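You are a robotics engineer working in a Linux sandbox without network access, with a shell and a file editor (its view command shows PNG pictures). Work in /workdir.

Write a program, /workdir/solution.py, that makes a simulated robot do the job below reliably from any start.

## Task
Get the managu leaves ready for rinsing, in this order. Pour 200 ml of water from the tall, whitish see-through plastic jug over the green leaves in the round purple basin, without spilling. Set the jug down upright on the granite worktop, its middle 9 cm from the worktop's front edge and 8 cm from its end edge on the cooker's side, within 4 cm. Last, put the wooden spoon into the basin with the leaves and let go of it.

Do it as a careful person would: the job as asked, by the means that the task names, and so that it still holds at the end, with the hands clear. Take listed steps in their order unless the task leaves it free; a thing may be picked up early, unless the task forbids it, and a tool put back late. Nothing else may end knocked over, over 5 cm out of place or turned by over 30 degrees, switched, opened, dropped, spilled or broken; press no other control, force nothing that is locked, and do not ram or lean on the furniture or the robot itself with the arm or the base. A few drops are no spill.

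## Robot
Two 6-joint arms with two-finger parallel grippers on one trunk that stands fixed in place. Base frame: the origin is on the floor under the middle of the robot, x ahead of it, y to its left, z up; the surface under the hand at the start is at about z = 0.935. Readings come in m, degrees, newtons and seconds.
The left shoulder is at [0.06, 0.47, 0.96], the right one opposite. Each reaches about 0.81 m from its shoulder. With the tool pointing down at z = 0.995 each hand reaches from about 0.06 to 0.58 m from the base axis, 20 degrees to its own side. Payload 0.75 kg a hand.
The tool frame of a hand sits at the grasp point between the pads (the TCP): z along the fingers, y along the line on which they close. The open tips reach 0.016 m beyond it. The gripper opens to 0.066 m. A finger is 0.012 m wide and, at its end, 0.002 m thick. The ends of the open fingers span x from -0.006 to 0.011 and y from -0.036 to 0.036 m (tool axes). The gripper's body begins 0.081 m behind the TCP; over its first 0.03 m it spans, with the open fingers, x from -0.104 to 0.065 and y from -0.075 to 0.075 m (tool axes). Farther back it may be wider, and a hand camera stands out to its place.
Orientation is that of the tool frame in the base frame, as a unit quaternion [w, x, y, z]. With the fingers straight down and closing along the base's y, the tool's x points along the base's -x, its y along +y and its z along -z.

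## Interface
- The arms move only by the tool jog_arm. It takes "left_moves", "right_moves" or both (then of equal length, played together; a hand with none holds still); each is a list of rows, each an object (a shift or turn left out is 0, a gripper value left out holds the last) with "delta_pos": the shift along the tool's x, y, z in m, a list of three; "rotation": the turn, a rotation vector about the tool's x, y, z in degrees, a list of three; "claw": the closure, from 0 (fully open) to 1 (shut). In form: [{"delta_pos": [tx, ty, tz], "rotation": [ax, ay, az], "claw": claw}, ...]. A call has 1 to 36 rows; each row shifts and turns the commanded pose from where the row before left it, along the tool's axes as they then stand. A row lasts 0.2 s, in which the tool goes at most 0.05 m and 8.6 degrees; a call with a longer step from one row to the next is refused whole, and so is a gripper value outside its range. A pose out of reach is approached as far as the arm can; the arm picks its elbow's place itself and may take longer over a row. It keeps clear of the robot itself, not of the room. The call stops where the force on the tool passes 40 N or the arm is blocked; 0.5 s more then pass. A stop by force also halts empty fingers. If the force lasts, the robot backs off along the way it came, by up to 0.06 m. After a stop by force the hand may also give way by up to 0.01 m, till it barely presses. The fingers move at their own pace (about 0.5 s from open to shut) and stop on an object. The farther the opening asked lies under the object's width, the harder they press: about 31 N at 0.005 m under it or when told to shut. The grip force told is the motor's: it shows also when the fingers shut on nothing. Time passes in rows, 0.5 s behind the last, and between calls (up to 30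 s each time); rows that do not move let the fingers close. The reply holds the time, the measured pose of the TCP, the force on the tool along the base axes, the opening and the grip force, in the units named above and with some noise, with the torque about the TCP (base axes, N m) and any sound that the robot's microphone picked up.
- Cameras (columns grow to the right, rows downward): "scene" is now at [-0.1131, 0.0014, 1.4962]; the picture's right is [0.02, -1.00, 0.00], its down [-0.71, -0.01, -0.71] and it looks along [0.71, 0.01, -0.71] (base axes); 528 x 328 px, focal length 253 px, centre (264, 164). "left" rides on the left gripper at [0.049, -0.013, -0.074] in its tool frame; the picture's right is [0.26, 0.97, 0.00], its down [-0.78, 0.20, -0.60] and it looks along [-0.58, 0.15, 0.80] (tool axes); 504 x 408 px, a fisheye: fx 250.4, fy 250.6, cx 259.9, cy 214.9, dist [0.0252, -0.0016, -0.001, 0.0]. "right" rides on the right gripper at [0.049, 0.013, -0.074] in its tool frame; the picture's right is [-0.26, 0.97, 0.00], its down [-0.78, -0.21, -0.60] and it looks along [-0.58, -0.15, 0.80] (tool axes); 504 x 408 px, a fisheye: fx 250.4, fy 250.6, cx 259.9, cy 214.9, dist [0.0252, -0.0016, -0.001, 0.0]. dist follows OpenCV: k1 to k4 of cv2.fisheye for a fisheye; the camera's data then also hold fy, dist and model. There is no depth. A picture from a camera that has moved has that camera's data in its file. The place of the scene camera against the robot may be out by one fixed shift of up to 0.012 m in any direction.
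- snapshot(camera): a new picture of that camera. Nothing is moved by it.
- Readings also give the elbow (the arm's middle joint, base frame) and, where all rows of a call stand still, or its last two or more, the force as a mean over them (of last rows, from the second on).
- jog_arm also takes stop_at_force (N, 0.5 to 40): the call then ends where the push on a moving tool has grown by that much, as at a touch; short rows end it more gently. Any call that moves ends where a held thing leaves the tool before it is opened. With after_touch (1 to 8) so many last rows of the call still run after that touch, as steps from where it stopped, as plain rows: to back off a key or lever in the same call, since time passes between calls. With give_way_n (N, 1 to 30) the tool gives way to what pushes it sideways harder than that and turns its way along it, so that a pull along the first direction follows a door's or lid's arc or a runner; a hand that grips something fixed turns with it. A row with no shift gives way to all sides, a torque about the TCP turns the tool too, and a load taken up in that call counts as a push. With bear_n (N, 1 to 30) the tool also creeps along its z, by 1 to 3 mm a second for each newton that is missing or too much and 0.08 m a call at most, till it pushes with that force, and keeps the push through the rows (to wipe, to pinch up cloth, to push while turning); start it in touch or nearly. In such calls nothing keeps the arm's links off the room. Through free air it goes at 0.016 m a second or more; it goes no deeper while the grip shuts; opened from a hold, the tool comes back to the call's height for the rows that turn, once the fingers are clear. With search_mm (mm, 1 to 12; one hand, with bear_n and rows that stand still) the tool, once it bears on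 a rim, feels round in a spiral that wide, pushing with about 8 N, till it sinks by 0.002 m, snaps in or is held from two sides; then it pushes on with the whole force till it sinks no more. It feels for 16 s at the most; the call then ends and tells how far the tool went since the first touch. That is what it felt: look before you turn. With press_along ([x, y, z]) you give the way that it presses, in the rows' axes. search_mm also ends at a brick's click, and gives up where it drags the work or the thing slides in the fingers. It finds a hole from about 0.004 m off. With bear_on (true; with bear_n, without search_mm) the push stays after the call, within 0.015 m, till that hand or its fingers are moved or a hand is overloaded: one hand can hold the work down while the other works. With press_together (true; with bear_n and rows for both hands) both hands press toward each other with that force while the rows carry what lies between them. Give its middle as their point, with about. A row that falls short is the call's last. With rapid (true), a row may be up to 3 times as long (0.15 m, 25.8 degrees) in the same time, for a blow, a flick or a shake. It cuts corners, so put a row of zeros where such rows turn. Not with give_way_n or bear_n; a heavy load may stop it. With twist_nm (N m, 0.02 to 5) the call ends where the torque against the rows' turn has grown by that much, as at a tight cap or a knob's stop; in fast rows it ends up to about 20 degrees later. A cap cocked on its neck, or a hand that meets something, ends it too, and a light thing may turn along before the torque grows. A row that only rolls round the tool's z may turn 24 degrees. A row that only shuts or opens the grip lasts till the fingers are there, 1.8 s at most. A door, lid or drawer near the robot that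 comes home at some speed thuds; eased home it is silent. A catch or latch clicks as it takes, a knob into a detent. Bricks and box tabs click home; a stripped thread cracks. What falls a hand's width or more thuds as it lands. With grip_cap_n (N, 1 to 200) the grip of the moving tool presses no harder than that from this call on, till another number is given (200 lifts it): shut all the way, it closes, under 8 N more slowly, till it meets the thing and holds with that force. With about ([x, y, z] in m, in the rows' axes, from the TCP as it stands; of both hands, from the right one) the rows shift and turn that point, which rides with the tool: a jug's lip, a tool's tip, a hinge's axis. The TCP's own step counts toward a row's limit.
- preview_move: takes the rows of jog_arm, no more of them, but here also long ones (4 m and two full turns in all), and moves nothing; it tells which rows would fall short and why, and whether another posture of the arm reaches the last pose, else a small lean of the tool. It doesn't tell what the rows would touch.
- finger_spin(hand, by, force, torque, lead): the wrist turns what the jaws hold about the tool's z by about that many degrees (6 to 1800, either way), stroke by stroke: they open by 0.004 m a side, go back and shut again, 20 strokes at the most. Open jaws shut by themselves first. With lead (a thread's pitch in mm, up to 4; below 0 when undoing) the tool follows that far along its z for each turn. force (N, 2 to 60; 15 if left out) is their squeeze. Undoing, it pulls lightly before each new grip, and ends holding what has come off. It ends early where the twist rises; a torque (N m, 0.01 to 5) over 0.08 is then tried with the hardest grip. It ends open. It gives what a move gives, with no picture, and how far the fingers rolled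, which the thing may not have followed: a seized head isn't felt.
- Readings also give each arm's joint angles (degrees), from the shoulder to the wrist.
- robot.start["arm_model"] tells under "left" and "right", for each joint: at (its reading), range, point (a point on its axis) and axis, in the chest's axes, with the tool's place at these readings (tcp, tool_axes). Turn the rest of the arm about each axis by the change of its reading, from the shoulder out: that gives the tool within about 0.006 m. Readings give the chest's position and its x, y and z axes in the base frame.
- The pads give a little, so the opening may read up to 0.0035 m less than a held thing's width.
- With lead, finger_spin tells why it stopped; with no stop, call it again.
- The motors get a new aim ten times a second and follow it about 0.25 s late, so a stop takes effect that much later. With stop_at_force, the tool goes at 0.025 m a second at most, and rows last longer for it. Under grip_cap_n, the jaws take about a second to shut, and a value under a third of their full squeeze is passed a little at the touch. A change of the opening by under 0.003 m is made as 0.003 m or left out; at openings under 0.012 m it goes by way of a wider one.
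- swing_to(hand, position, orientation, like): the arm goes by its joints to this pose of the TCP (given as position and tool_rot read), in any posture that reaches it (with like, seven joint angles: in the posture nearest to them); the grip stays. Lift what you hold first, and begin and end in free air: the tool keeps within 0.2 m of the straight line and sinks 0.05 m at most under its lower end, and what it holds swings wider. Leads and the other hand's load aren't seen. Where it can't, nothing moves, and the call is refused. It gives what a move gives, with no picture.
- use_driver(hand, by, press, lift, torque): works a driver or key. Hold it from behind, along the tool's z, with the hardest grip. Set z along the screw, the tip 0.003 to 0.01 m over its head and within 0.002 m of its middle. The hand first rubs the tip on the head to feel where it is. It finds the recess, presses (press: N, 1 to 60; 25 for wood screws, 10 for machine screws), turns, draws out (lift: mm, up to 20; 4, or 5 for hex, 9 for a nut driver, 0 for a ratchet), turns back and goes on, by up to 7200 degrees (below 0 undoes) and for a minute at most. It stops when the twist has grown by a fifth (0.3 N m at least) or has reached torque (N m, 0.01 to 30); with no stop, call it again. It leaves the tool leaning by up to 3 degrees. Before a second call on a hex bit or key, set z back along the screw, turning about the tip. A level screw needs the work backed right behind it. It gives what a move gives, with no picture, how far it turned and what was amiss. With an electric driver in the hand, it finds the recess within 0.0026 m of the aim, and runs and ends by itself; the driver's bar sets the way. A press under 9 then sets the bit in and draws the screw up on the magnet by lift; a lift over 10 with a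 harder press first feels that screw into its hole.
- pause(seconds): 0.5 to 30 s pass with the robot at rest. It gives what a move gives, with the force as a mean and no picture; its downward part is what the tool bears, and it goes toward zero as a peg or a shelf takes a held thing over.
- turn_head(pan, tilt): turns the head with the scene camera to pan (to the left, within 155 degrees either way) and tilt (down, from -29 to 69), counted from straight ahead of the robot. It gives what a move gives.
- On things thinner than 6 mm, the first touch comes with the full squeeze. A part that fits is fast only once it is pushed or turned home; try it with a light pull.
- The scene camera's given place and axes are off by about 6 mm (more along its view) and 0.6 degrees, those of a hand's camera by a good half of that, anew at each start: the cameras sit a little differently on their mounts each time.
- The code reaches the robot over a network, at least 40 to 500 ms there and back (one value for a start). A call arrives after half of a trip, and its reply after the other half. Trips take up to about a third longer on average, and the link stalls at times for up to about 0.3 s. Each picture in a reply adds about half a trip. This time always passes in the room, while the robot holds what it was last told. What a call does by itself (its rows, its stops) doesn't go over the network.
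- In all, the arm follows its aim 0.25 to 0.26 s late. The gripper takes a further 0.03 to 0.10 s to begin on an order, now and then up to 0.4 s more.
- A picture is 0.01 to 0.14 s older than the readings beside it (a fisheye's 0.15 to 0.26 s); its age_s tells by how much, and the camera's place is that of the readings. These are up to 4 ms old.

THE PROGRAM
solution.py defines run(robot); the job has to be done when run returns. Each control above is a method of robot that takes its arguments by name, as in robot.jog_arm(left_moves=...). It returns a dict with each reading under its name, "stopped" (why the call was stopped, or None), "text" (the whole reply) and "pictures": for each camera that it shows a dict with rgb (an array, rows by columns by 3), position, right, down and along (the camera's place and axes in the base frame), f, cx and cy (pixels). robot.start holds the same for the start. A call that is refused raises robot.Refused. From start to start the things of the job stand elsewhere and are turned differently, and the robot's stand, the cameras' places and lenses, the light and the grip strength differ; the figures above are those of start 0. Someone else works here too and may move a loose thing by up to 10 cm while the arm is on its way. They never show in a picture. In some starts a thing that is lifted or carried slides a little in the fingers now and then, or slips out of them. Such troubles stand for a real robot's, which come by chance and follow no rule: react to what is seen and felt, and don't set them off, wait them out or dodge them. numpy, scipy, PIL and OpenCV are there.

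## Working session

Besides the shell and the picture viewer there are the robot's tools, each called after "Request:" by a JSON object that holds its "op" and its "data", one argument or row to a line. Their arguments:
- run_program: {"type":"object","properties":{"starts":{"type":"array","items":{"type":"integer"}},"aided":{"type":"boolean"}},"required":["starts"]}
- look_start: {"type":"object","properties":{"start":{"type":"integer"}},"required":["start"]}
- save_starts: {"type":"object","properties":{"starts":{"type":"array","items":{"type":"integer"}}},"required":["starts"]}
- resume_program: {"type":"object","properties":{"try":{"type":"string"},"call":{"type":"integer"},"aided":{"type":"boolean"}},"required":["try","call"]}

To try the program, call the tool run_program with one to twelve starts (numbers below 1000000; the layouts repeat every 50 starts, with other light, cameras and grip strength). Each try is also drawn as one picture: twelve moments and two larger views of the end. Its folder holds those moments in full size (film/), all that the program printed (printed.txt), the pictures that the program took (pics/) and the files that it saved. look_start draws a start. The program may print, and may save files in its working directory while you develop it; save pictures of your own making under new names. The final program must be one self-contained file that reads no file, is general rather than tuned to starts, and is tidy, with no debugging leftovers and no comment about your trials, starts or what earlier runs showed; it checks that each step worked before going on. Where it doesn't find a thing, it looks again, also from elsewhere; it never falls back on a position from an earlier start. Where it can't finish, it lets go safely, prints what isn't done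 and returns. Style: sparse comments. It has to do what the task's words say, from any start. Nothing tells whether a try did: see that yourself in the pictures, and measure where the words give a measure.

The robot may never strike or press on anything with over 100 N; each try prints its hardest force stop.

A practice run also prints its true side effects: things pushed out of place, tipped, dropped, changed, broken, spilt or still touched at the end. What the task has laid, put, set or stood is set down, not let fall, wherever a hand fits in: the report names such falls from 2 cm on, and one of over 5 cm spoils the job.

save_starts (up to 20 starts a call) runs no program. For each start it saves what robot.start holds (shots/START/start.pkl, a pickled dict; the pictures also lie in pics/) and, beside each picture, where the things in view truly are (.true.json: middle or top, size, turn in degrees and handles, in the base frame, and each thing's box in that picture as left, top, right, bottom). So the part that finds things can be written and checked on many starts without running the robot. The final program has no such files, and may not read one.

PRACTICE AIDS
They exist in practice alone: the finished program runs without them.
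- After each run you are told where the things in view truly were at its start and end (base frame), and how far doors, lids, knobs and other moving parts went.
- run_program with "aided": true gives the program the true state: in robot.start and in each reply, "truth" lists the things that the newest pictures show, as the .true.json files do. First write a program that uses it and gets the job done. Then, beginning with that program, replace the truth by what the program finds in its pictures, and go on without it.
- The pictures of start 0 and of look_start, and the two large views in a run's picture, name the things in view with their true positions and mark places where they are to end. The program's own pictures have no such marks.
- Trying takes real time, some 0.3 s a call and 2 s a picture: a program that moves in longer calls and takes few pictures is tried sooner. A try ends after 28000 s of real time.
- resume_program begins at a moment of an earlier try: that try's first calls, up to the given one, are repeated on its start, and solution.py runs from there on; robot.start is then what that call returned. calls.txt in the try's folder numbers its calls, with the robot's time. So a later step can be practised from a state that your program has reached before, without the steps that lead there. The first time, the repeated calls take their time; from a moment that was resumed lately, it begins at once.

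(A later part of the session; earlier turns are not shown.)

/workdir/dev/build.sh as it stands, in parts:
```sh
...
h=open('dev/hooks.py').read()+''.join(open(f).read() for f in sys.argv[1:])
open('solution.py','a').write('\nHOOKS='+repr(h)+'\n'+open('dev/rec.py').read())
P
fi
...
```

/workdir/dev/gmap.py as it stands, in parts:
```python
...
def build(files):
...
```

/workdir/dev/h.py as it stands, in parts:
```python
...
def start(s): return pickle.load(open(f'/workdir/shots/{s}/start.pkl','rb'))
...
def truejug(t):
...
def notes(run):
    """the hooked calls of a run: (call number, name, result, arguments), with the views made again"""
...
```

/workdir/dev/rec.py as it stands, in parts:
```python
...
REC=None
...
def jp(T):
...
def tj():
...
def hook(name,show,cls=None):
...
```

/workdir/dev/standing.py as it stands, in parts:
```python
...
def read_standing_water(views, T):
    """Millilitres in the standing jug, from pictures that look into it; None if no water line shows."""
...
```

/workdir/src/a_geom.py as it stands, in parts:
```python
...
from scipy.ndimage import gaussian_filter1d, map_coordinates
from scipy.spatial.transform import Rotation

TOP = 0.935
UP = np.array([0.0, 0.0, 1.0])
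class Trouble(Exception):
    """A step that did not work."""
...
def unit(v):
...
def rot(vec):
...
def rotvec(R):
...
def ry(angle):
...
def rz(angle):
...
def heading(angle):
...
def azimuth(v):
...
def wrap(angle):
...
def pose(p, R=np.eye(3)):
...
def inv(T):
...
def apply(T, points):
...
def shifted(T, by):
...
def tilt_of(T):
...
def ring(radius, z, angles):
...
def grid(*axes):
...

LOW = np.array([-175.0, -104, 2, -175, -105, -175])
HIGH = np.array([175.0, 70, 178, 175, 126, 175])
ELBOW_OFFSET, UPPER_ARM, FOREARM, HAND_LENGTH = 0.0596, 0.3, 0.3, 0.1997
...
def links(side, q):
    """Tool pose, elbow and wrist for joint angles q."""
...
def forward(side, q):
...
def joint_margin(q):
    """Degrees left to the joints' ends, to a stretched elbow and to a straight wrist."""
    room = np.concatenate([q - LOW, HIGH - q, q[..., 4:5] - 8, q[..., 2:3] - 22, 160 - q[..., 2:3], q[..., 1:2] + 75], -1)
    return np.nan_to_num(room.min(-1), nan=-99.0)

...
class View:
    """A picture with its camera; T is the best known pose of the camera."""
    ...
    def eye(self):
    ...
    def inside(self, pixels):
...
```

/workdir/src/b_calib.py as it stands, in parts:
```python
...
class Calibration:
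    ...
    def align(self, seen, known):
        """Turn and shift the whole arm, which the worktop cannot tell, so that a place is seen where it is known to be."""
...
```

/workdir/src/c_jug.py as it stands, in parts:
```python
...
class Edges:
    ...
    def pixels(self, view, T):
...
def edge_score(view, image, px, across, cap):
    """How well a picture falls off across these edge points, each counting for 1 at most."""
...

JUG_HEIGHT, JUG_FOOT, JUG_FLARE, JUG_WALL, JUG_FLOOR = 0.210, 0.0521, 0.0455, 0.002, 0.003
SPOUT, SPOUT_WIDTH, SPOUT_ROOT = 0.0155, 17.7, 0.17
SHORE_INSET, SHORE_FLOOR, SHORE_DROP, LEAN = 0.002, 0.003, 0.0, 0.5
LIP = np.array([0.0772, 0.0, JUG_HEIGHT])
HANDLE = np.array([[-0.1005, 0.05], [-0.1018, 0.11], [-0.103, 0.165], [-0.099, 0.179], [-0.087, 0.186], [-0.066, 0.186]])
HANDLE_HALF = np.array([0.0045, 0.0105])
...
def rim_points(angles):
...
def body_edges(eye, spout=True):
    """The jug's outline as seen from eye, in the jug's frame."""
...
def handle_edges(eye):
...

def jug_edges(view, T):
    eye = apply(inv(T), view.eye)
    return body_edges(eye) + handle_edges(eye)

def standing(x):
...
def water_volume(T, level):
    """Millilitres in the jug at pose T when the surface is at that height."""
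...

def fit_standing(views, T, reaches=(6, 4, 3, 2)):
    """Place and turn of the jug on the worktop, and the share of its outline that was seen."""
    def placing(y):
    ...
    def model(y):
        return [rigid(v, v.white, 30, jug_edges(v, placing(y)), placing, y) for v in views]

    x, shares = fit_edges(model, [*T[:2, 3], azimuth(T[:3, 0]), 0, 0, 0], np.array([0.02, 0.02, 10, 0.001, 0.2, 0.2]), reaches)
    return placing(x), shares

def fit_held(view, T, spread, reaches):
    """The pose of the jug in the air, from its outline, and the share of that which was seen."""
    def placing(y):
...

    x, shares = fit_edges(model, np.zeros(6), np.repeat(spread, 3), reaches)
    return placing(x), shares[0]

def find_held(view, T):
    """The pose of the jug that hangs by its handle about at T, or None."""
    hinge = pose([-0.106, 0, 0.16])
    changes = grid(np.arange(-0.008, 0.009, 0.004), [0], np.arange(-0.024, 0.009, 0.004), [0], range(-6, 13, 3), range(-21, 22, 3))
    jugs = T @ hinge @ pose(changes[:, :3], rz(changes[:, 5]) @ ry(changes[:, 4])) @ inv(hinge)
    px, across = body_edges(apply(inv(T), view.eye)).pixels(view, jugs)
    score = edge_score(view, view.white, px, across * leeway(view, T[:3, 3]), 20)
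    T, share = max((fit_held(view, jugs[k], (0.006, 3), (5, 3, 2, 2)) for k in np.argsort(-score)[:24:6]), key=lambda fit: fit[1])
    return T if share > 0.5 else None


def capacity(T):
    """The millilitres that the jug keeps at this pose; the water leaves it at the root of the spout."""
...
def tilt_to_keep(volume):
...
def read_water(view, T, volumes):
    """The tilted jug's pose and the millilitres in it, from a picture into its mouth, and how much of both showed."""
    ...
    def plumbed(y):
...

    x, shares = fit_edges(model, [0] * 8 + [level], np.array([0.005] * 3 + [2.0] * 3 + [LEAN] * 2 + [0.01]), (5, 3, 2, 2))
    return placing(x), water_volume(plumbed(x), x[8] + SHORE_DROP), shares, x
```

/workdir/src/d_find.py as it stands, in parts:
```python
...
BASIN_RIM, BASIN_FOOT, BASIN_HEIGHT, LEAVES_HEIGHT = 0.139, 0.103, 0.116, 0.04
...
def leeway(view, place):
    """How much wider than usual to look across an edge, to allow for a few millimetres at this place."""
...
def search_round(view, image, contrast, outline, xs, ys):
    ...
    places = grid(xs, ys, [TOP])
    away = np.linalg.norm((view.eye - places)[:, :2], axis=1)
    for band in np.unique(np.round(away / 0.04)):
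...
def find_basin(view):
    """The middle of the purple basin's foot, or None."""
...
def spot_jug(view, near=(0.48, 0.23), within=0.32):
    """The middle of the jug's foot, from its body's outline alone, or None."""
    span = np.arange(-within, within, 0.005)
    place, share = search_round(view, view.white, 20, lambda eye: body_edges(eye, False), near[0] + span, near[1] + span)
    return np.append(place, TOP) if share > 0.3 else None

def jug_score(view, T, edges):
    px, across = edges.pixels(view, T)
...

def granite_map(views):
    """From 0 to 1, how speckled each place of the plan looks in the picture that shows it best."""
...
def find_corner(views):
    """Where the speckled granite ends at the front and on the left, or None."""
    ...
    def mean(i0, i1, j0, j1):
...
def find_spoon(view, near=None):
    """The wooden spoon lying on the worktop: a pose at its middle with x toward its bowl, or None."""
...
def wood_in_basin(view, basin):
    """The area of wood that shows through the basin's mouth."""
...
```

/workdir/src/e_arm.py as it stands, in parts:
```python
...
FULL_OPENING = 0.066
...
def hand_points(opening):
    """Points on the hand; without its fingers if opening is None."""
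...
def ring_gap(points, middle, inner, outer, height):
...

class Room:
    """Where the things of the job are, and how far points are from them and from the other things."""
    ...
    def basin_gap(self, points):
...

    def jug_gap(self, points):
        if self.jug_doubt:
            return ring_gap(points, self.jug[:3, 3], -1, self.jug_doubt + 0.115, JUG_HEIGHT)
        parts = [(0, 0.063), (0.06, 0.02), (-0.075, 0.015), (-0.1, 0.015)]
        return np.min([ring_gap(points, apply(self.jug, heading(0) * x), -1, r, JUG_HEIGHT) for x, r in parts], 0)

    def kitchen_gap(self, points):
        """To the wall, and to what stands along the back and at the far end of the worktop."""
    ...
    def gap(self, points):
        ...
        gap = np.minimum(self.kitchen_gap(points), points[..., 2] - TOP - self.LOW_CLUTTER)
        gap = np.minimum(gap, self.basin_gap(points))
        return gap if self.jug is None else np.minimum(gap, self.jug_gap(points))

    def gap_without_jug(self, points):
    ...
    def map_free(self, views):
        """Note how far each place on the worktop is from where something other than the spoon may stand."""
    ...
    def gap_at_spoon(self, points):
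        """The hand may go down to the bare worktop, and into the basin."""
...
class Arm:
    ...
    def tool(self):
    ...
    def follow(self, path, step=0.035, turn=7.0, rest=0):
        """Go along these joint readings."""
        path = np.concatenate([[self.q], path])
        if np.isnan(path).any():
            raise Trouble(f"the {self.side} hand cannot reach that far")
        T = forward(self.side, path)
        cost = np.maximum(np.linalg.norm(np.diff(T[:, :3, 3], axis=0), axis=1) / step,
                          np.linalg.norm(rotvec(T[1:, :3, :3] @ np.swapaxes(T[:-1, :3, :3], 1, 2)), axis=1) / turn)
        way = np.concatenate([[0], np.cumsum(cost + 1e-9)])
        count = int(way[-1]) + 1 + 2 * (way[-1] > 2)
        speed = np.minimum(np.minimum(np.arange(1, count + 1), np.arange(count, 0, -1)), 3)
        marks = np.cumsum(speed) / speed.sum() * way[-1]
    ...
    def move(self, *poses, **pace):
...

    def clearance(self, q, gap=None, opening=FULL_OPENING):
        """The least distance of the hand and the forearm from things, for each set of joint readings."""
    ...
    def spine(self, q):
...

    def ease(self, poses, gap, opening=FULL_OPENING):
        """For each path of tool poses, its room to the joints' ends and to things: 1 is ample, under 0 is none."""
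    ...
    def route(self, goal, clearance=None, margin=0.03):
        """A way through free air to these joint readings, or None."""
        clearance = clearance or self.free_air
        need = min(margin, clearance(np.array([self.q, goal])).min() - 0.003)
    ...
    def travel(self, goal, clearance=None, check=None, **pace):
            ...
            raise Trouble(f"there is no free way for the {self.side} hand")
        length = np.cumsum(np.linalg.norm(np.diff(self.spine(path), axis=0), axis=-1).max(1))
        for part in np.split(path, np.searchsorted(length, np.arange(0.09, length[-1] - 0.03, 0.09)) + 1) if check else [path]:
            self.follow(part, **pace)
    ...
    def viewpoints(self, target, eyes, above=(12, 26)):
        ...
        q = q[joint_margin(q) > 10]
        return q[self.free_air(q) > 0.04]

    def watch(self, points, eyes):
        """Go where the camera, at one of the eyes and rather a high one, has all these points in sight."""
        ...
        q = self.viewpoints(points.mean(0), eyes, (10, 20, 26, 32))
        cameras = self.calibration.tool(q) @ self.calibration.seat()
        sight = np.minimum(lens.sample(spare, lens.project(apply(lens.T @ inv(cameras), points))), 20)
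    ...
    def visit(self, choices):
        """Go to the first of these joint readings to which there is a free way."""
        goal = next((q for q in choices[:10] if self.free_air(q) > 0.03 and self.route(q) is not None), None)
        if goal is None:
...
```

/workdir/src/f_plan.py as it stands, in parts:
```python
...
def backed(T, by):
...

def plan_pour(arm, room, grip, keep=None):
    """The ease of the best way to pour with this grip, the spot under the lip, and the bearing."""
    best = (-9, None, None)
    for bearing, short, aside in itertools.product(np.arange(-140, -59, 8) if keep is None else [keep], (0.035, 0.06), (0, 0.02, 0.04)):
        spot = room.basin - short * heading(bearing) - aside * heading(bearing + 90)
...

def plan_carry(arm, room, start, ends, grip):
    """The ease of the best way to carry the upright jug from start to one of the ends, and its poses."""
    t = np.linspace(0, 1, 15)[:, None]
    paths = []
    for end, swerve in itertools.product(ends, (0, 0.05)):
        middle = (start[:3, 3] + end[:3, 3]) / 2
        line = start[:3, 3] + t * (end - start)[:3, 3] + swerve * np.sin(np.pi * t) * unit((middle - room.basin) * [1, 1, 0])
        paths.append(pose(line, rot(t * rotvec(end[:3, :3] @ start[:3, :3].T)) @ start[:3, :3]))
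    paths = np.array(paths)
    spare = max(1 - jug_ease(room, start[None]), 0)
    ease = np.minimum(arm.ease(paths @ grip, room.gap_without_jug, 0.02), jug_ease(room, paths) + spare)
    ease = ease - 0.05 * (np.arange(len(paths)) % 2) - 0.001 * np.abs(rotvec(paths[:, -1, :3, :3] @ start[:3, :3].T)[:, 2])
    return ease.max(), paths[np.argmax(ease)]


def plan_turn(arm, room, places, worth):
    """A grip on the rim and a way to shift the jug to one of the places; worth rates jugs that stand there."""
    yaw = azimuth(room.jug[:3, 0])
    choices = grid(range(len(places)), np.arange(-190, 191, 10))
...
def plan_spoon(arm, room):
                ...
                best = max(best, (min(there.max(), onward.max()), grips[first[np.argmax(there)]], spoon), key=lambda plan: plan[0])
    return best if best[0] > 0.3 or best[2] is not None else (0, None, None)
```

View /tmp/a.png

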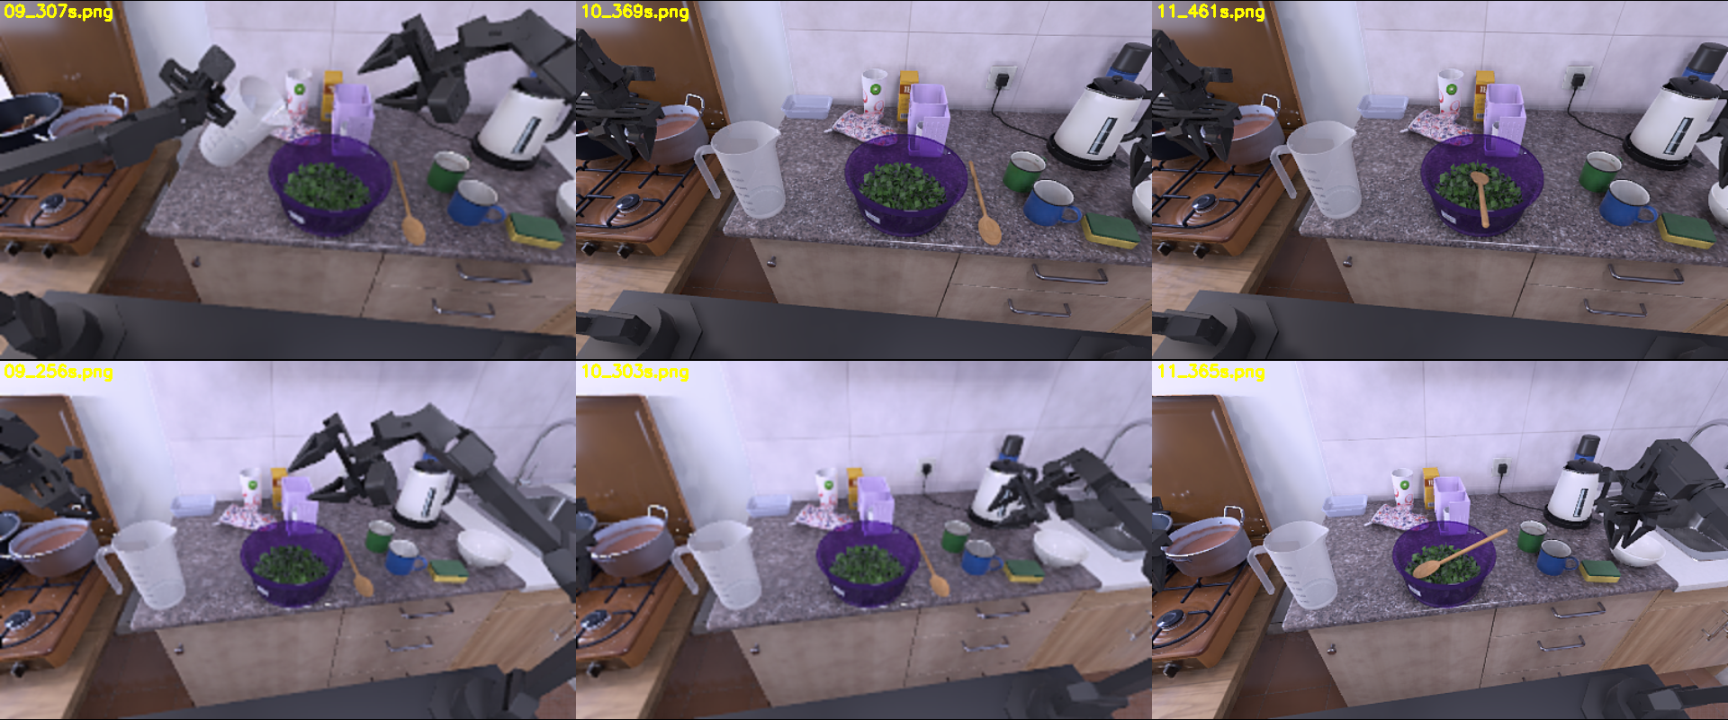

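```bash
cd /workdir; python3 - <<'E'
def sub(f,a,b):
    s=open(f).read(); assert a in s,(f,a); open(f,'w').write(s.replace(a,b,1))
def cut(f,a,b,new):
    s=open(f).read(); i=s.index(a); j=s.index(b,i) if b else len(s); open(f,'w').write(s[:i]+new+s[j:])
f='src/a_geom.py'
sub(f,"from scipy.spatial.transform","from scipy.spatial import cKDTree\nfrom scipy.spatial.transform")
cut(f,"    room = np.concatenate([q - LOW","    return np.nan_to_num(room","""    rolls = (HIGH - np.abs(q))[..., 3::2] * np.sin(np.radians(np.minimum(q[..., 4:5], 90)))
    room = np.concatenate([q - LOW, HIGH - q, rolls], -1)
""")
sub(f,"LOW = np.array([-175.0, -104, 2, -175, -105, -175])\nHIGH = np.array([175.0, 70, 178, 175, 126, 175])","LOW = np.array([-175.0, -75, 22, -175, 8, -175])\nHIGH = np.array([175.0, 70, 160, 175, 126, 175])")

f='src/c_jug.py'
sub(f,"SHORE_INSET, SHORE_FLOOR, SHORE_DROP, LEAN = 0.002, 0.003, 0.0, 0.5\n","")
s=open(f).read().replace("SHORE_INSET","JUG_WALL").replace("SHORE_FLOOR","JUG_FLOOR").replace("SHORE_DROP","SHORE_DROP * T[2, 2]").replace("[LEAN] * 2","[0.5] * 2"); open(f,'w').write(s)
sub(f,"SPOUT, SPOUT_WIDTH, SPOUT_ROOT = 0.0155, 17.7, 0.17","SPOUT, SPOUT_WIDTH, SPOUT_ROOT, SHORE_DROP = 0.0155, 17.7, 0.188, 0.0105")
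sub(f,"    return placing(x), water_volume(plumbed(x), x[8] + SHORE_DROP * T[2, 2]), shares, x\n","    return placing(x), water_volume(plumbed(x), x[8] + SHORE_DROP * T[2, 2]), min(shares)\n")
sub(f,"def jug_edges(view, T):\n    eye = apply(inv(T), view.eye)\n    return body_edges(eye) + handle_edges(eye)","def jug_edges(eye):\n    return body_edges(eye) + handle_edges(eye)\n\n\ndef round_edges(eye):\n    return body_edges(eye, spout=False)")
sub(f,"def fit_standing(views, T, reaches=(6, 4, 3, 2)):","def fit_standing(views, T, outline=jug_edges):")
sub(f,"jug_edges(v, placing(y)), placing, y)","outline(apply(inv(placing(y)), v.eye)), placing, y)")
sub(f,"0.001, 0.2, 0.2]), reaches)","0.001, 0.2, 0.2]), (6, 4, 3, 2))")
sub(f,"def fit_held(view, T, spread, reaches):","def fit_held(view, T):")
sub(f,"np.repeat(spread, 3), reaches)","np.repeat([0.004, 1.5], 3), (8, 5, 3, 2, 2))")
cut(f,"def find_held","def capacity",'''def find_held(view, T):
    """Poses at which the jug may hang by its handle, about at T, each with the share of its outline that shows."""
    yield fit_held(view, T)
    hinge = pose([-0.106, 0, 0.16])
    changes = grid(np.arange(-0.008, 0.009, 0.004), [0], np.arange(-0.024, 0.009, 0.004), [0], range(-6, 13, 3), range(-21, 22, 3))
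    jugs = T @ hinge @ pose(changes[:, :3], rz(changes[:, 5]) @ ry(changes[:, 4])) @ inv(hinge)
    px, across = body_edges(apply(inv(T), view.eye)).pixels(view, jugs)
    score = edge_score(view, view.white, px, across * leeway(view, T[:3, 3]), 20)
    yield from sorted((fit_held(view, jugs[k]) for k in np.argsort(-score)[:36:6]), key=lambda fit: -fit[1])


''')

f='src/d_find.py'
sub(f,"lambda eye: body_edges(eye, False), near","round_edges, near")
cut(f,"def jug_score","def granite_map",'''def evidence(view, T, outline):
    """How many points of this outline of the jug show, less those that fail to."""
    px, across = outline(apply(inv(T), view.eye)).pixels(view, T)
    return edge_score(view, view.white, px, across * leeway(view, T[:3, 3]), 20) - 0.35 * view.inside(px).sum()


def find_jug(views, near):
    """The standing jug's pose from those pictures that agree with the newest, and how many more are needed."""
    place = spot_jug(views[-1], near, 0.13)
    views = [v for v in views if place is not None and evidence(v, pose(place), round_edges) > 0]
    if not views:
        return None, 1
    turns = pose(fit_standing(views, pose(place), round_edges)[0][:3, 3], rz(np.arange(0.0, 360.0, 4.0)))
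    T, shares = fit_standing(views, max(turns, key=lambda T: sum(evidence(v, T, jug_edges) for v in views)))
    return T, max(3 - sum(share > 0.45 for share in shares), int(sum(evidence(v, T, handle_edges) for v in views) < 20))


''')

f='src/e_arm.py'
cut(f,"    def jug_gap","    def kitchen_gap",'''    def jug_gap(self, points):
        points = apply(inv(self.jug), points) + TOP * UP
        parts = [(0, 0.115 + self.jug_doubt)] if self.jug_doubt else [(0, 0.063), (0.06, 0.02), (-0.075, 0.015), (-0.1, 0.015)]
        return np.min([ring_gap(points, (x, 0), -1, r, JUG_HEIGHT) for x, r in parts], 0)

''')
sub(f,"""        gap = np.minimum(gap, self.basin_gap(points))
        return gap if self.jug is None else np.minimum(gap, self.jug_gap(points))
""","""        return np.min([gap, self.basin_gap(points), self.jug_gap(points)], 0)
""")
cut(f,"        path = np.concatenate([[self.q], path])","        way = np","""        path = np.concatenate([[self.q], path])
        if not np.abs(np.diff(path, axis=0)).max() < 90:
            raise Trouble(f"the {self.side} hand cannot reach that far")
        path = np.concatenate([np.linspace(path[:-1], path[1:], 4, endpoint=False, axis=1).reshape(-1, 6), path[-1:]])
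        T = forward(self.side, path)
        cost = np.max([np.linalg.norm(np.diff(T[:, :3, 3], axis=0), axis=1) / step,
                       np.linalg.norm(rotvec(T[1:, :3, :3] @ np.swapaxes(T[:-1, :3, :3], 1, 2)), axis=1) / turn,
                       np.abs(np.diff(path, axis=0)).max(1) / (2 * turn)], 0)
""")
cut(f,"    def clearance(self, q","    def ease(",'''    def body(self, q, opening=FULL_OPENING):
        """Points on the hand and round the forearm."""
        _, elbow, wrist = links(self.side, q)
        forearm = [np.linspace(elbow, wrist, 6, axis=-2) + 0.045 * way for way in np.concatenate([np.eye(3), -np.eye(3)])]
        return np.concatenate([apply(self.calibration.tool(q), hand_points(opening))] + forearm, -2)

    def free_air(self, points):
        return np.minimum(self.room.gap(points), cloud_gap(points, self.partner.body(self.partner.q)))

    def clearance(self, q, gap=None, opening=FULL_OPENING):
        """The least distance of the hand and the forearm from things, for each set of joint readings."""
        return (gap or self.free_air)(self.body(q, opening)).min(-1)

''')
sub(f,"class Room:",'''def cloud_gap(points, cloud):
    return cKDTree(cloud.reshape(-1, 3)).query(points, distance_upper_bound=0.12)[0] - 0.025


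class Room:''')
sub(f,"clearance = clearance or self.free_air","clearance = clearance or self.clearance")
sub(f,"return q[self.free_air(q) > 0.04]","return q[self.clearance(q) > 0.04]")
sub(f,"if self.free_air(q) > 0.03 and","if self.clearance(q) > 0.03 and")
sub(f,"np.diff(self.spine(path), axis=0), axis=-1).max(1))","np.diff(self.body(path), axis=0), axis=-1).max(1))")
sub(f,"np.searchsorted(length, np.arange(0.09, length[-1] - 0.03, 0.09)) + 1)","np.unique(np.searchsorted(length[:-1], np.arange(0.1, length[-1] - 0.03, 0.1)) + 1))")
sub(f,"def watch(self, points, eyes):","def watch(self, points, eyes, avoid=None):")
sub(f,"        cameras = self.calibration.tool(q) @","        if avoid is not None:\n            q = q[cloud_gap(self.body(q), avoid).min(-1) > 0.02]\n        cameras = self.calibration.tool(q) @")

f='src/f_plan.py'
sub(f,"def plan_pour(arm, room, grip, keep=None):","def plan_pour(arm, room, grip):")
sub(f,"np.arange(-140, -59, 8) if keep is None else [keep]","range(-140, -59, 8)")
cut(f,"def plan_carry","def plan_turn",'''def plan_carry(arm, room, start, ends, grip):
    """The ease of the best way to carry the jug from start to one of the ends, and its poses."""
    t = np.linspace(0, 1, 17)[:, None]
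    paths, costs = [], []
    for end, swerve, rise in itertools.product(ends, (0, 0.05), (0, 0.04, 0.08, 0.12)):
        outward = unit(((start[:3, 3] + end[:3, 3]) / 2 - room.basin) * [1, 1, 0])
        line = start[:3, 3] + t * (end - start)[:3, 3] + np.sin(np.pi * t) * (swerve * outward + rise * UP)
        turn = rotvec(end[:3, :3] @ start[:3, :3].T)
        paths.append(pose(line, rot(t * turn) @ start[:3, :3]))
        costs.append(swerve + 2.5 * rise + 0.001 * abs(turn[2]))
    paths = np.array(paths)
    ease = np.minimum(arm.ease(paths @ grip, room.gap_without_jug, 0.02), jug_ease(room, paths))
    best = np.argmax(ease - costs * np.abs(ease))
    at_start = min(arm.ease(start[None] @ grip, room.gap_without_jug, 0.02), jug_ease(room, start[None]))
    return ease[best] - min(at_start - 0.2, 0), paths[best]


''')
E
cat > src/g_job.py <<'E'


# ---------------------------------------------------------------- the job

WATER = 200.0
GOAL = np.array([0.09, -0.08, 0.0])
LEANS = (8, 16, 0)
ATTEMPTS = 5


def eyes_round(middle, radii, heights, bearings=range(0, 360, 30)):
    radius, height, bearing = grid(radii, heights, bearings).T
    return middle + ring(radius, height, bearing)


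def apart(a, b):
    return np.linalg.norm((a - b)[:2])


def tipped(jug, point, angle):
    """The jug tipped further by this angle about one of its points."""
    hinge = pose(apply(jug, point), rz(azimuth(jug[:3, 2])))
    return hinge @ pose(np.zeros(3), ry(angle)) @ inv(hinge) @ jug


class Job:
    """The left hand handles the jug while the right one watches; the right one handles the spoon."""

    def __init__(self, robot):
        self.robot, self.room = robot, Room()
        self.left, self.right = Arm(robot, "left", self.room), Arm(robot, "right", self.room)
        self.left.partner, self.right.partner = self.right, self.left
        self.scene_error = np.zeros(3)
        self.jug_grip = self.spoon_grip = None
        self.full, self.poured = None, 0.0
        self.jug_measured = self.at_jug = self.at_spoon = False

    # ---- looking

    def scene(self, find, what):
        """What find makes of the scene camera's picture; the head is turned until it makes something of it."""
        for head in (None, (18, 48), (-18, 48), (0, 34), (0, 45)):
            if head:
                self.robot.turn_head(pan=head[0], tilt=head[1])
            found = find(View(self.robot.snapshot(camera="scene")["pictures"]["scene"]))
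            if found is not None:
                return found
        raise Trouble(f"{what} is not in sight")

    def search(self, find, what, arm, near):
        """As scene; if that fails, a hand looks from above."""
        try:
            return self.scene(find, what)
        except Trouble:
            for view in arm.survey(near, eyes_round(near, (0.05, 0.15, 0.25), (0.34, 0.42)), 4):
                found = find(view)
                if found is not None:
                    return found
            raise

    def see_basin(self, view=None):
        """Note where the basin is, and tell how far it has moved; a hand's picture corrects the scene camera."""
        room = self.room
        seen = self.scene(find_basin, "the basin")
        close = view and find_basin(view)
        if close is not None and apart(close, seen) < 0.05:
            self.scene_error = seen - close
        before, room.basin = room.basin, seen - self.scene_error
        return apart(before, room.basin)

    def check_basin(self):
        before = self.room.basin
        if self.see_basin() > 0.015:
            raise Trouble("the basin was moved")
        self.room.basin = before

    def look_round(self):
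        """Rough places of the things from the scene camera, then both hands' calibration and the exact corner."""
        def find(view):
            found = find_basin(view), spot_jug(view), find_corner([view])
            return None if any(thing is None for thing in found) else found

        left, room = self.left, self.room
        room.basin, place, room.corner = self.scene(find, "the basin, the jug or the worktop's edge")
        room.jug, room.jug_doubt = pose(place), 0.03
        beside = np.array([room.corner[0] + 0.16, room.basin[1] - 0.24, TOP])
        list(self.right.survey(beside, eyes_round(beside, (0.05, 0.15), (0.24, 0.32)), 5))
        self.measure_jug(6)
        corner = find_corner(left.calibration.views)
        for _ in range(3):
            if corner is not None and abs(corner[0] - room.corner[0]) < 0.06:
                room.corner = corner
            edges = room.corner + [[0, 0, 0], [0.15, 0, 0], [0, -0.2, 0], [-0.04, 0.06, 0]]
            left.watch(edges, eyes_round(room.corner + [0.01, -0.01, 0], [0.01], (0.33, 0.37), (0, 180)))
            corner = find_corner([left.look(calibrate=True)])
            if corner is not None and apart(corner, room.corner) < 0.025:
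                room.corner = corner
                return
        raise Trouble("the worktop's corner is not in sight")

    def measure_jug(self, count=3):
        """The left camera measures the standing jug, and the right one is set to watch it."""
        left, room = self.left, self.room
        views, watched = [], None
        for _ in range(6):
            place, room.jug_doubt = room.jug[:3, 3], 0.08
            if watched is None or apart(watched, place) > 0.04:
                self.watch_jug(room.jug)
                watched = place
            views += left.survey(place + 0.12 * UP, eyes_round(place, (0.08, 0.16, 0.24), (0.32, 0.37, 0.42)), count)
            jug, count = find_jug(views, place)
            if jug is None:
                left.travel(left.home)
                room.jug = pose(self.search(spot_jug, "the jug", left, room.corner + [0.18, -0.1, 0]))
                continue
            room.jug = jug
            if count == 0:
                seen = self.see_standing(0.07)
                if seen is not None:
                    self.right.calibration.align(seen[:3, 3], jug[:3, 3])
                    room.jug_doubt, self.jug_measured = 0.0, True
                    return
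                watched, count = None, 1
        raise Trouble("the jug does not stand in sight")

    def watch_jug(self, jug):
        eyes = eyes_round(jug[:3, 3], (0.32, 0.38, 0.44), (0.28, 0.34, 0.4), range(-140, -69, 10))
        self.right.watch(apply(jug, JUG_POINTS[::3] * [1.3, 1.3, 1.15]), eyes)

    def see_standing(self, within):
        """The standing jug as the right camera sees it, or None if it is not within that distance of its known place."""
        view = self.right.look()
        place = spot_jug(view, self.room.jug[:3, 3], within)
        if place is not None:
            jug, shares = fit_standing([view], pose(place, self.room.jug[:3, :3]))
            return jug if shares[0] > 0.35 else None

    def check_jug(self):
        jug = self.see_standing(0.015)
        if jug is None or apart(jug[:3, 3], self.room.jug[:3, 3]) > 0.007:
            raise Trouble("the jug is not where it was")

    @property
    def held(self):
        return self.left.tool @ inv(self.jug_grip)

    def note_held(self, jug):
        self.jug_grip, self.room.jug = inv(jug) @ self.left.tool, jug

    def see_held(self):
        """Note how the jug now sits in the hand; tells whether it was seen."""
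        self.check_hold()
        for jug, share in find_held(self.right.look(), self.held):
            if share > 0.62:
                self.note_held(jug)
                return True
        return False

    def check_hold(self):
        if not 0.007 < self.left.opening < 0.026:
            raise Trouble("the jug's handle is not between the fingers")

    # ---- taking the jug

    def goal(self):
        goal = self.room.corner + GOAL
        return goal + unit(goal - self.room.basin) * np.clip(0.225 - apart(goal, self.room.basin), 0, 0.02)

    def goal_poses(self):
        """The jug at its goal, turned in many ways."""
        return pose(self.goal(), rz(np.arange(-200.0, 0.0, 10.0))) @ pose(-JUG_MIDDLE)

    def rate_grips(self):
        """A function that tells, for standing jugs, the ease of the whole job with each grip; and the best it can be."""
        left, room = self.left, self.room
        grips = [handle_grip(lean) for lean in LEANS]
        onward = [taking_ease(left, room, self.goal_poses(), grip).max() for grip in grips]
        if self.poured < WATER - 10:
            onward = np.minimum(onward, [plan_pour(left, room, grip)[0] for grip in grips])
        return lambda jugs: np.array([np.minimum(taking_ease(left, room, jugs, g), e) for g, e in zip(grips, onward)]), max(onward)

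    def close_in(self, take, opening, stand_off):
        """Bring the left hand to this grip on the standing jug, and shut it."""
        left = self.left
        left.grip(opening)
        left.travel(left.calibration.readings(backed(take, stand_off)), check=self.check_jug)
        left.settle(backed(take, stand_off), 0.003)
        self.at_jug, self.jug_measured = True, False
        left.move(backed(take, 0.038), step=0.012)
        left.settle(backed(take, 0.038))
        self.check_jug()
        left.move(take, step=0.01)
        left.settle(take, 0.002, 2)
        left.grip(0)

    def leave_jug(self):
        left = self.left
        left.grip(0.034)
        self.jug_grip = None
        for _ in range(2):
            left.move(backed(left.tool, 0.04), step=0.012)
        self.at_jug = False
        left.grip(FULL_OPENING)

    def turn_jug(self, rate):
        """Take the jug by its rim and stand it so that its handle can be taken."""
        left, room = self.left, self.room
        here, goal = room.jug[:3, 3] * [1, 1, 0] + TOP * UP, self.goal()
        places = np.array([here, (here + goal) / 2, goal, goal + [0.06, 0, 0], goal + [0.12, 0, 0]])
        places = places[np.all((places - room.corner)[:, :2] * [1, -1] > 0.062, 1)]
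        ease, grip, path = plan_turn(left, room, places, lambda jugs: rate(jugs).max(0))
        if ease < 0.1:
            raise Trouble("the jug cannot be turned to the hand")
        self.close_in(room.jug @ grip, RIM_OPENING, 0.06)
        grip = inv(room.jug) @ left.tool
        left.move(path[0] @ grip, step=0.006)
        try:
            left.move(*(path[1:] @ grip), step=0.012, turn=4)
        finally:
            room.jug = left.tool @ inv(grip)
            left.move(shifted(left.tool, (TOP - 0.002 - room.jug[2, 3]) * UP), step=0.005, rest=2)
            room.jug[2, 3] = TOP
        self.leave_jug()

    def take_jug(self):
        """Hold the jug by its handle, a little above the worktop."""
        left, room = self.left, self.room
        for turns in range(3):
            if not self.jug_measured:
                self.measure_jug()
            self.see_basin(self.right.look())
            rate, top = self.rate_grips()
            ease = rate(room.jug[None])[:, 0]
            if ease.max() > (0.55, 0.3, -99)[turns] * top:
                break
            self.turn_jug(rate)
        if ease.max() < 0.05:
            raise Trouble("the jug's handle is out of reach")
        self.close_in(room.jug @ handle_grip(LEANS[np.argmax(ease * [1, 0.9, 0.9])]), HANDLE_OPENING, STAND_OFF)
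        self.check_hold()
        self.jug_grip = inv(room.jug) @ left.tool
        left.move(shifted(left.tool, (HOVER + 0.015) * UP), step=0.006, rest=3)
        if not self.see_held():
            raise Trouble("the jug does not show in the hand")

    def carry(self, ends):
        ease, path = plan_carry(self.left, self.room, self.held, ends, self.jug_grip)
        if ease < 0.05:
            raise Trouble("there is no free way for the jug")
        self.left.move(*(path[1:] @ self.jug_grip), step=0.012, turn=3, rest=2)
        self.room.jug = self.held
        return path[-1]

    # ---- pouring

    def tip(self, spot, bearing, to, **pace):
        """Tip the jug along its way, from the tilt that it has to this one."""
        now = tilt_of(self.held)
        self.left.move(*(pouring(spot, bearing, np.linspace(now, to, 2 + int(abs(to - now) / 5))[1:]) @ self.jug_grip), **pace)

    def tip_back(self):
        """End the flow by raising the spout."""
        back = np.linspace(0, min(50 - tilt_of(self.held), 0), 7)[1:]
        self.left.move(*(tipped(self.held, JUG_FOOT * heading(0), a) @ self.jug_grip for a in back), step=0.015, turn=3, rest=5)
        self.room.jug = self.held

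    def see_water(self, volumes):
        """The millilitres in the tilted jug."""
        self.check_hold()
        for _ in range(3):
            view = self.right.look()
            for jug, _ in find_held(view, self.held):
                jug, volume, share = read_water(view, jug, volumes[volumes > 0])
                if share > 0.68:
                    self.note_held(jug)
                    return volume
            self.robot.pause(seconds=1)
        raise Trouble("the water in the jug cannot be seen")

    def gauge_water(self, spot, bearing):
        """Tip the jug nearly as far as it keeps its water, and tell how much that is."""
        readings, volumes, tilt = [], np.arange(10, 650, 12), 65
        for _ in range(8):
            self.tip(spot, bearing, tilt, step=0.008, turn=1.5, rest=8)
            self.check_basin()
            volume = self.see_water(volumes)
            if tilt_of(self.held) > 62:
                readings.append(volume)
                volumes = volume + np.arange(-60, 61, 10)
            if len(readings) >= 4 and np.ptp(readings[-4:]) < 30:
                return np.mean(readings[-4:])
            onset = tilt_to_keep(volume)
            tilt = max(min((tilt_of(self.held) + onset) / 2, onset - 2), 65)
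        raise Trouble("the water in the jug cannot be measured")

    def pour(self):
        left, room = self.left, self.room
        if self.jug_grip is None:
            self.take_jug()
        self.see_basin()
        ease, spot, bearing = plan_pour(left, room, self.jug_grip)
        if ease < 0.05:
            raise Trouble("the basin is out of reach")
        jugs = pouring(spot, bearing, np.array([65.0, 75.0, 85.0]))
        eyes = eyes_round(apply(jugs[0], LIP), (0.14, 0.17, 0.2), (0.16, 0.19), bearing + np.arange(-16, 17, 8))
        mouth = apply(jugs, rim_points(np.arange(0, 360, 20.0))).reshape(-1, 3)
        self.right.watch(mouth, eyes, left.body(left.calibration.readings(jugs @ self.jug_grip)))
        self.carry(pouring(spot, bearing, np.array([tilt_of(self.held) * (tilt_of(self.held) > 20)])))
        for tilt in (20, 38, 52):
            if tilt > tilt_of(self.held):
                self.check_basin()
                self.tip(spot, bearing, tilt, step=0.012, turn=2.5, rest=4)
                self.see_held()
        volume = self.gauge_water(spot, bearing)
        self.full = self.full or volume
        for _ in range(30):
            self.poured = self.full - volume
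            if self.poured > WATER - 4:
                return self.tip_back()
            self.check_basin()
            portion = min(0.6 * (WATER - self.poured) + 3, 45)
            turn = tilt_to_keep(volume - portion) - tilt_to_keep(max(capacity(self.held) - 15, volume))
            if tilt_of(self.held) > LAST_TILT:
                break
            left.move(tipped(self.held, LIP, np.clip(turn, 0.15, 2.5)) @ self.jug_grip, step=0.004, turn=0.4, rest=18)
            volume = self.see_water(volume + np.arange(-100, 21, 10))
        raise Trouble("no more water comes out of the jug")

    # ---- setting the jug down

    def set_jug_down(self):
        left, room = self.left, self.room
        self.see_basin()
        goals = self.goal_poses()
        ease = taking_ease(left, room, goals, self.jug_grip)
        goal = shifted(self.carry(shifted(goals[ease > min(0.8, ease.max() - 0.1)], HOVER * UP)), -HOVER * UP)
        self.watch_jug(goal)
        for height in (0.016, 0.01, -0.001):
            if not self.see_held():
                raise Trouble("the jug does not show in the hand")
            goal[:3, :3] = rz(azimuth(self.held[:3, 0]))
            left.move(shifted(goal, height * UP) @ self.jug_grip, step=0.004, turn=1, rest=3)
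        self.see_held()
        if self.held[2, 3] > TOP + 0.008:
            left.move(shifted(left.tool, (TOP - self.held[2, 3]) * UP), step=0.004, rest=3)
        room.jug = goal
        self.leave_jug()

    def jug_in_place(self):
        if not self.jug_measured:
            self.measure_jug()
        return apart(apply(self.room.jug, JUG_MIDDLE), self.goal()) < 0.02

    def place_jug(self):
        if self.jug_grip is None and not self.jug_in_place():
            self.take_jug()
        if self.jug_grip is not None:
            self.set_jug_down()
        if not self.jug_in_place():
            raise Trouble("the jug does not stand at its place")
        self.left.travel(self.left.home)

    # ---- the spoon

    def measure_spoon(self):
        right, room = self.right, self.room
        room.spoon = self.search(find_spoon, "the spoon", right, room.basin + [0, -0.22, 0])
        right.grip(FULL_OPENING)
        right.watch(room.basin + ring(BASIN_RIM, BASIN_HEIGHT, np.arange(0, 360, 30.0)),
                    eyes_round(room.basin, (0.2, 0.28), (0.3, 0.36)))
        self.see_basin(right.look(calibrate=True))
        middle = room.spoon[:3, 3]
        views = list(right.survey(middle, eyes_round(middle, (0.05, 0.12), (0.22, 0.3)), 2))
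        right.watch(apply(room.spoon, SPOON_POINTS), eyes_round(middle, (0.01, 0.08, 0.15), (0.24, 0.3)))
        views.append(right.look(calibrate=True))
        spoon = find_spoon(views[-1])
        if spoon is None:
            raise Trouble("the spoon is not where it was")
        room.spoon = spoon
        room.map_free(views)

    def spoon_clearance(self, q):
        """With the spoon in the hand, which is to stay over the worktop."""
        right, room = self.right, self.room
        points = apply(right.calibration.tool(q) @ inv(self.spoon_grip), SPOON_POINTS)
        gap = np.minimum(room.gap_at_spoon(points), points[..., 2] - TOP).min(-1)
        return np.min([gap, points[..., 0].mean(-1) - room.corner[0], right.clearance(q, room.gap_at_spoon, 0.015)], 0)

    def low_clearance(self, q):
        return self.right.clearance(q, self.room.gap_at_spoon, SPOON_OPENING)

    def holds_spoon(self):
        return 0.005 < self.right.opening < 0.02

    def take_spoon(self, grip):
        right, room = self.right, self.room
        right.grip(SPOON_OPENING)
        right.travel(right.calibration.readings(backed(room.spoon @ grip, 0.06)), self.low_clearance)
        self.at_spoon = True
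        for before in (0.05, 0.02):
            right.settle(backed(room.spoon @ grip, before), 0.002)
            spoon = find_spoon(right.look(), room.spoon)
            if spoon is None:
                raise Trouble("the spoon is not where it was")
            room.spoon = spoon
        take = room.spoon @ grip
        right.move(shifted(take, -0.003 * UP), step=0.005, rest=2)
        right.grip(0)
        right.move(shifted(take, 0.03 * UP), step=0.008, rest=1)
        if not self.holds_spoon():
            raise Trouble("the fingers missed the spoon")
        self.spoon_grip = grip

    def lay_spoon(self, spoon):
        right = self.right
        there = spoon @ self.spoon_grip
        right.travel(right.calibration.readings(shifted(there, 0.035 * UP)), self.spoon_clearance, step=0.02, turn=5)
        right.settle(shifted(there, 0.02 * UP), 0.002)
        self.check_basin()
        if not self.holds_spoon():
            raise Trouble("the spoon slipped out of the fingers")
        right.move(shifted(there, -0.003 * UP), step=0.005, rest=3)
        self.leave_spoon()

    def leave_spoon(self):
        right = self.right
        right.grip(0.026)
        self.spoon_grip = None
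        right.move(backed(right.tool, 0.05), step=0.01)
        self.at_spoon = False
        right.travel(right.home, self.low_clearance)

    def spoon_in_basin(self):
        return self.scene(lambda view: find_spoon(view) is None and wood_in_basin(view, self.room.basin) > 4e-4, "the basin")

    def put_spoon_in(self):
        right, room = self.right, self.room
        if self.spoon_grip is None:
            right.travel(right.home)
        for _ in range(4):
            if self.spoon_grip is None:
                if self.spoon_in_basin():
                    return
                self.measure_spoon()
                grip, better = plan_spoon(right, room)
                if grip is None:
                    raise Trouble("the spoon is out of reach")
                self.take_spoon(grip)
            else:
                better = None
            self.see_basin()
            ease, spoons = laying_ease(right, room, self.spoon_grip[None])
            self.lay_spoon(better if better is not None else spoons[0] if ease[0] > 0.05 else room.spoon)
        raise Trouble("the spoon does not stay in the basin")

    # ---- when a step fails

    def recover(self):
        """End any flow, and draw back a hand that holds nothing."""
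        if self.jug_grip is not None:
            self.left.grip(0)
            if 0.007 < self.left.opening < 0.026:
                self.tip_back()
            else:
                self.room.jug = pose(self.held[:3, 3] * [1, 1, 0] + TOP * UP)
                self.leave_jug()
        elif self.at_jug:
            self.leave_jug()
        self.jug_measured = False
        if self.at_spoon and (self.spoon_grip is None or not self.holds_spoon()):
            self.leave_spoon()

    def let_go(self):
        """Put down what is still held."""
        if self.jug_grip is not None:
            self.set_jug_down()
        if self.spoon_grip is not None:
            self.lay_spoon(self.room.spoon)


def run(robot):
    job = Job(robot)

    def attempt(step, times):
        for _ in range(times):
            try:
                step()
                return True
            except (Trouble, robot.Refused) as trouble:
                print(f"Setback: {trouble}.")
                if step != job.recover:
                    attempt(job.recover, 2)
        return False

    steps = [(job.look_round, "find the things"), (job.pour, "pour 200 ml of water over the leaves"),
             (job.place_jug, "set the jug down at its place"), (job.put_spoon_in, "put the spoon into the basin")]
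    for k, (step, _) in enumerate(steps):
        if not attempt(step, ATTEMPTS):
            attempt(job.let_go, 3)
            print(f"Not done: {'; '.join(name for _, name in steps[k:])}. About {job.poured:.0f} ml were poured.")
            return
    print(f"Done: about {job.poured:.0f} ml poured, the jug at its place, the spoon in the basin.")
E
python3 - <<'E'
def sub(f,a,b):
    s=open(f).read(); assert a in s,(f,a); open(f,'w').write(s.replace(a,b,1))
sub('/workdir/src/c_jug.py',"HANDLE = np.array(","JUG_MIDDLE = np.array([-0.012, 0.0, 0.0])\nHANDLE = np.array(")
sub('/workdir/src/f_plan.py',"    return best if best[0] > 0.3 or best[2] is not None else (0, None, None)","    return best[1:] if best[0] > 0.25 else (None, None)")
E
cat > dev/hooks.py <<'E'
exec(STANDING)
QUIET=lambda r,*a:None
def _fj(r,views,near):
    if r[0] is None: return 'None'
    try: w=read_standing_water([v for v in views if evidence(v,r[0],round_edges)>0],r[0])
    except Exception: w=None
    return f'{jp(r[0])} need{r[1]} {tj()} water {w and round(w)}' if r[1]==0 or abs(wrap(azimuth(r[0][:3,0])-REC.truth.get('plastic jug',{}).get('yaw',0)))>5 else None
hook('find_jug',_fj)
hook('find_corner',QUIET)
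hook('find_basin',lambda r,v:'None' if r is None and v.dist is None else None)
hook('find_spoon',QUIET)
hook('fit_standing',QUIET)
hook('fit_held',QUIET)
hook('read_water',lambda r,*a:f'low share {r[2]:.2f} V {r[1]:.0f}' if r[2]<=.68 else None)
WL=[]
hook('see_water',lambda r,j,*a:WL.append('%.1f:%.0f'%(tilt_of(j.held),r)),Job)
hook('see_held',lambda r,j:None if r else f'not seen {jp(j.held)}',Job)
hook('tip_back',lambda r,j:(f'full {j.full and round(j.full)} poured {j.poured:.0f} '+' '.join(WL),WL.clear())[0],Job)
hook('wood_in_basin',lambda r,*a:f'{r*1e4:.1f} cm2')
hook('plan_turn',lambda r,*a:f'{r[0]:.2f} {jp(r[2][-1]) if r[0] else None}')
hook('plan_carry',lambda r,*a:f'{r[0]:.2f} rise {r[1][8,2,3]-(r[1][0,2,3]+r[1][-1,2,3])/2:.2f}' if r[0]<.5 or r[1][8,2,3]-(r[1][0,2,3]+r[1][-1,2,3])/2>.01 else None)
hook('plan_spoon',lambda r,*a:f'{None if r[0] is None else r[0][:3,2:].T.ravel()[:4]} {jp(r[1])}')
hook('look_round',lambda r,j:f'corner {j.room.corner[:2]} L {j.left.calibration.x[3:6].round()} R {j.right.calibration.x[[0,3,4,5]].round()}',Job)
E
python3 - <<'E'
s=open('/workdir/dev/build.sh').read()
s=s.replace("'\\nHOOKS='+repr(h)","'\\nSTANDING='+repr(open('dev/standing.py').read())+'\\nHOOKS='+repr(h)")
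open('/workdir/dev/build.sh','w').write(s)
E
dev/build.sh; cat dev/feas.py
cat > dev/t.py <<'E'
exec(open('/workdir/dev/h.py').read())
for run in ('014_start0','015_start1','015_start2','015_start7','015_start9'):
    for i,n,r,a in notes(run):
        if n=='find_jug':
            views=a[0]; T,need=find_jug(views,a[1]); t=truejug(views[-1].truth['plastic jug'])
            turns=pose(T[:3,3],rz(np.arange(0,360,4.))); sc=np.array([sum(evidence(v,S,jug_edges) for v in views) for S in turns]); far=np.abs(wrap(np.arange(0,360,4)-t[2]))>16
            print(run,i,len(views),need,((T[:3,3]-[*t[:2],TOP])*1000).round(1),round(wrap(azimuth(T[:3,0])-t[2]),1),'margin',round(sc.max()-sc[far].max()),'handle',round(sum(evidence(v,T,handle_edges) for v in views)))
print([(t,round(capacity(pose(np.zeros(3),ry(t))))) for t in range(70,90,2)])
E
python3 dev/t.py
```

```text
1713 solution.py
exec(open('/workdir/dev/h.py').read())
class Fake: pass
rng=np.random.default_rng(int(sys.argv[1])); jit=float(sys.argv[2])
for s in range(40):
    r=Fake(); r.start=start(s); room=Room(); T=things(s); t0=time.time()
    L,R=Arm(r,'left',room),Arm(r,'right',room)
    if jit:
        for a in (L,R): a.calibration.x[:6]=rng.normal(size=6)*Calibration.SPREAD[:6]*[0,0,0,1,1,1]
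    room.corner=np.array([*corner(s),TOP]); room.basin=np.array([*T['purple basin']['centre'][:2],TOP]); room.jug=standing(truejug(s)); room.jug_doubt=0
    sp=T['wooden spoon']; room.spoon=pose([*sp['centre'][:2],TOP+SPOON_AXIS],rz(sp['yaw']))
    goal=room.corner+[.09,-.08,0]; downs=pose(goal,rz(np.arange(-180,0,10.)))
    P={l:plan_pour(L,room,handle_grip(l)) for l in (16,8,0)}
    D={l:taking_ease(L,room,downs,handle_grip(l)).max() for l in P}
    worth=lambda J:np.max([np.minimum(taking_ease(L,room,J,handle_grip(l)),min(P[l][0],D[l])) for l in P],0)
    w=worth(room.jug[None])[0]; top=max(min(P[l][0],D[l]) for l in P); msg=''
    if w<0.6*top:
        j=room.jug[:3,3]; e,g,path=plan_turn(L,room,np.array([j,(j+goal)/2,goal,goal+[.06,0,0]]),worth)
        msg='TURN %.2f'%e+(' to %d at %s gz %.2f'%(azimuth(path[-1,:3,0]),(path[-1,:2,3]-goal[:2]).round(2),g[2,2]) if e>0 else '')
    room.jug=standing([*goal[:2],-90]); X,Y=np.meshgrid(PLAN_X,PLAN_Y,indexing='ij'); room.free=np.maximum(np.min([np.hypot(X-room.corner[0]-a,Y-room.corner[1]-b)-.05 for a,b in ((.11,-.78),(.24,-.76),(.07,-.9),(.356,-.49),(.38,-.5),(.45,-.5),(.42,-.35))],0),0); e,g,to=plan_spoon(R,room)
    print(s,'yaw %d'%truejug(s)[2],'w %.2f/%.2f'%(w,top),msg,'| spoon %.2f'%e,g is not None and ('%.2f %d %d'%(g[0,3],np.degrees(np.arcsin(g[0,2])),np.degrees(np.arcsin(g[1,2])))),'' if to is None else 'SHIFT %d'%azimuth(to[:3,0]),'%.0fs'%(time.time()-t0))
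014_start0 24 6 0 [ 0.8 -1.3  3.9] 0.8 margin 175 handle 143
014_start0 120 3 1 [ 1.6 -0.6  2.5] -0.2 margin 73 handle 50
014_start0 122 4 0 [ 1.2 -0.5  3.2] -0.1 margin 76 handle 54
015_start1 24 6 0 [-3.2  1.5  4.7] -0.0 margin 45 handle 36
015_start2 24 6 0 [ 5.4 -2.4  1.6] 1.5 margin 131 handle 113
015_start2 53 3 0 [ 3.4 -2.8  2.6] 1.2 margin 21 handle 24
015_start2 166 3 0 [ 2.1 -3.5  2.6] 0.9 margin 75 handle 58
015_start7 24 6 0 [ 3.9 -0.9 -0.3] -0.2 margin 123 handle 107
015_start7 50 3 0 [ 3.6 -1.4  1.1] 0.5 margin 68 handle 56
015_start7 151 3 1 [ 2.  -2.3  1.4] 0.6 margin 60 handle 26
015_start7 153 4 1 [ 2.3 -2.4  1.4] 0.9 margin 67 handle 28
015_start7 155 5 0 [ 2.1 -1.6  1.5] 0.5 margin 87 handle 43
015_start9 24 6 0 [ 4.  -1.4  3.6] 0.6 margin 121 handle 121
015_start9 48 3 0 [ 3.3 -1.9  4.3] 0.8 margin 90 handle 76
[(70, 397), (72, 333), (74, 272), (76, 215), (78, 162), (80, 114), (82, 72), (84, 36), (86, 10), (88, 0)]
```

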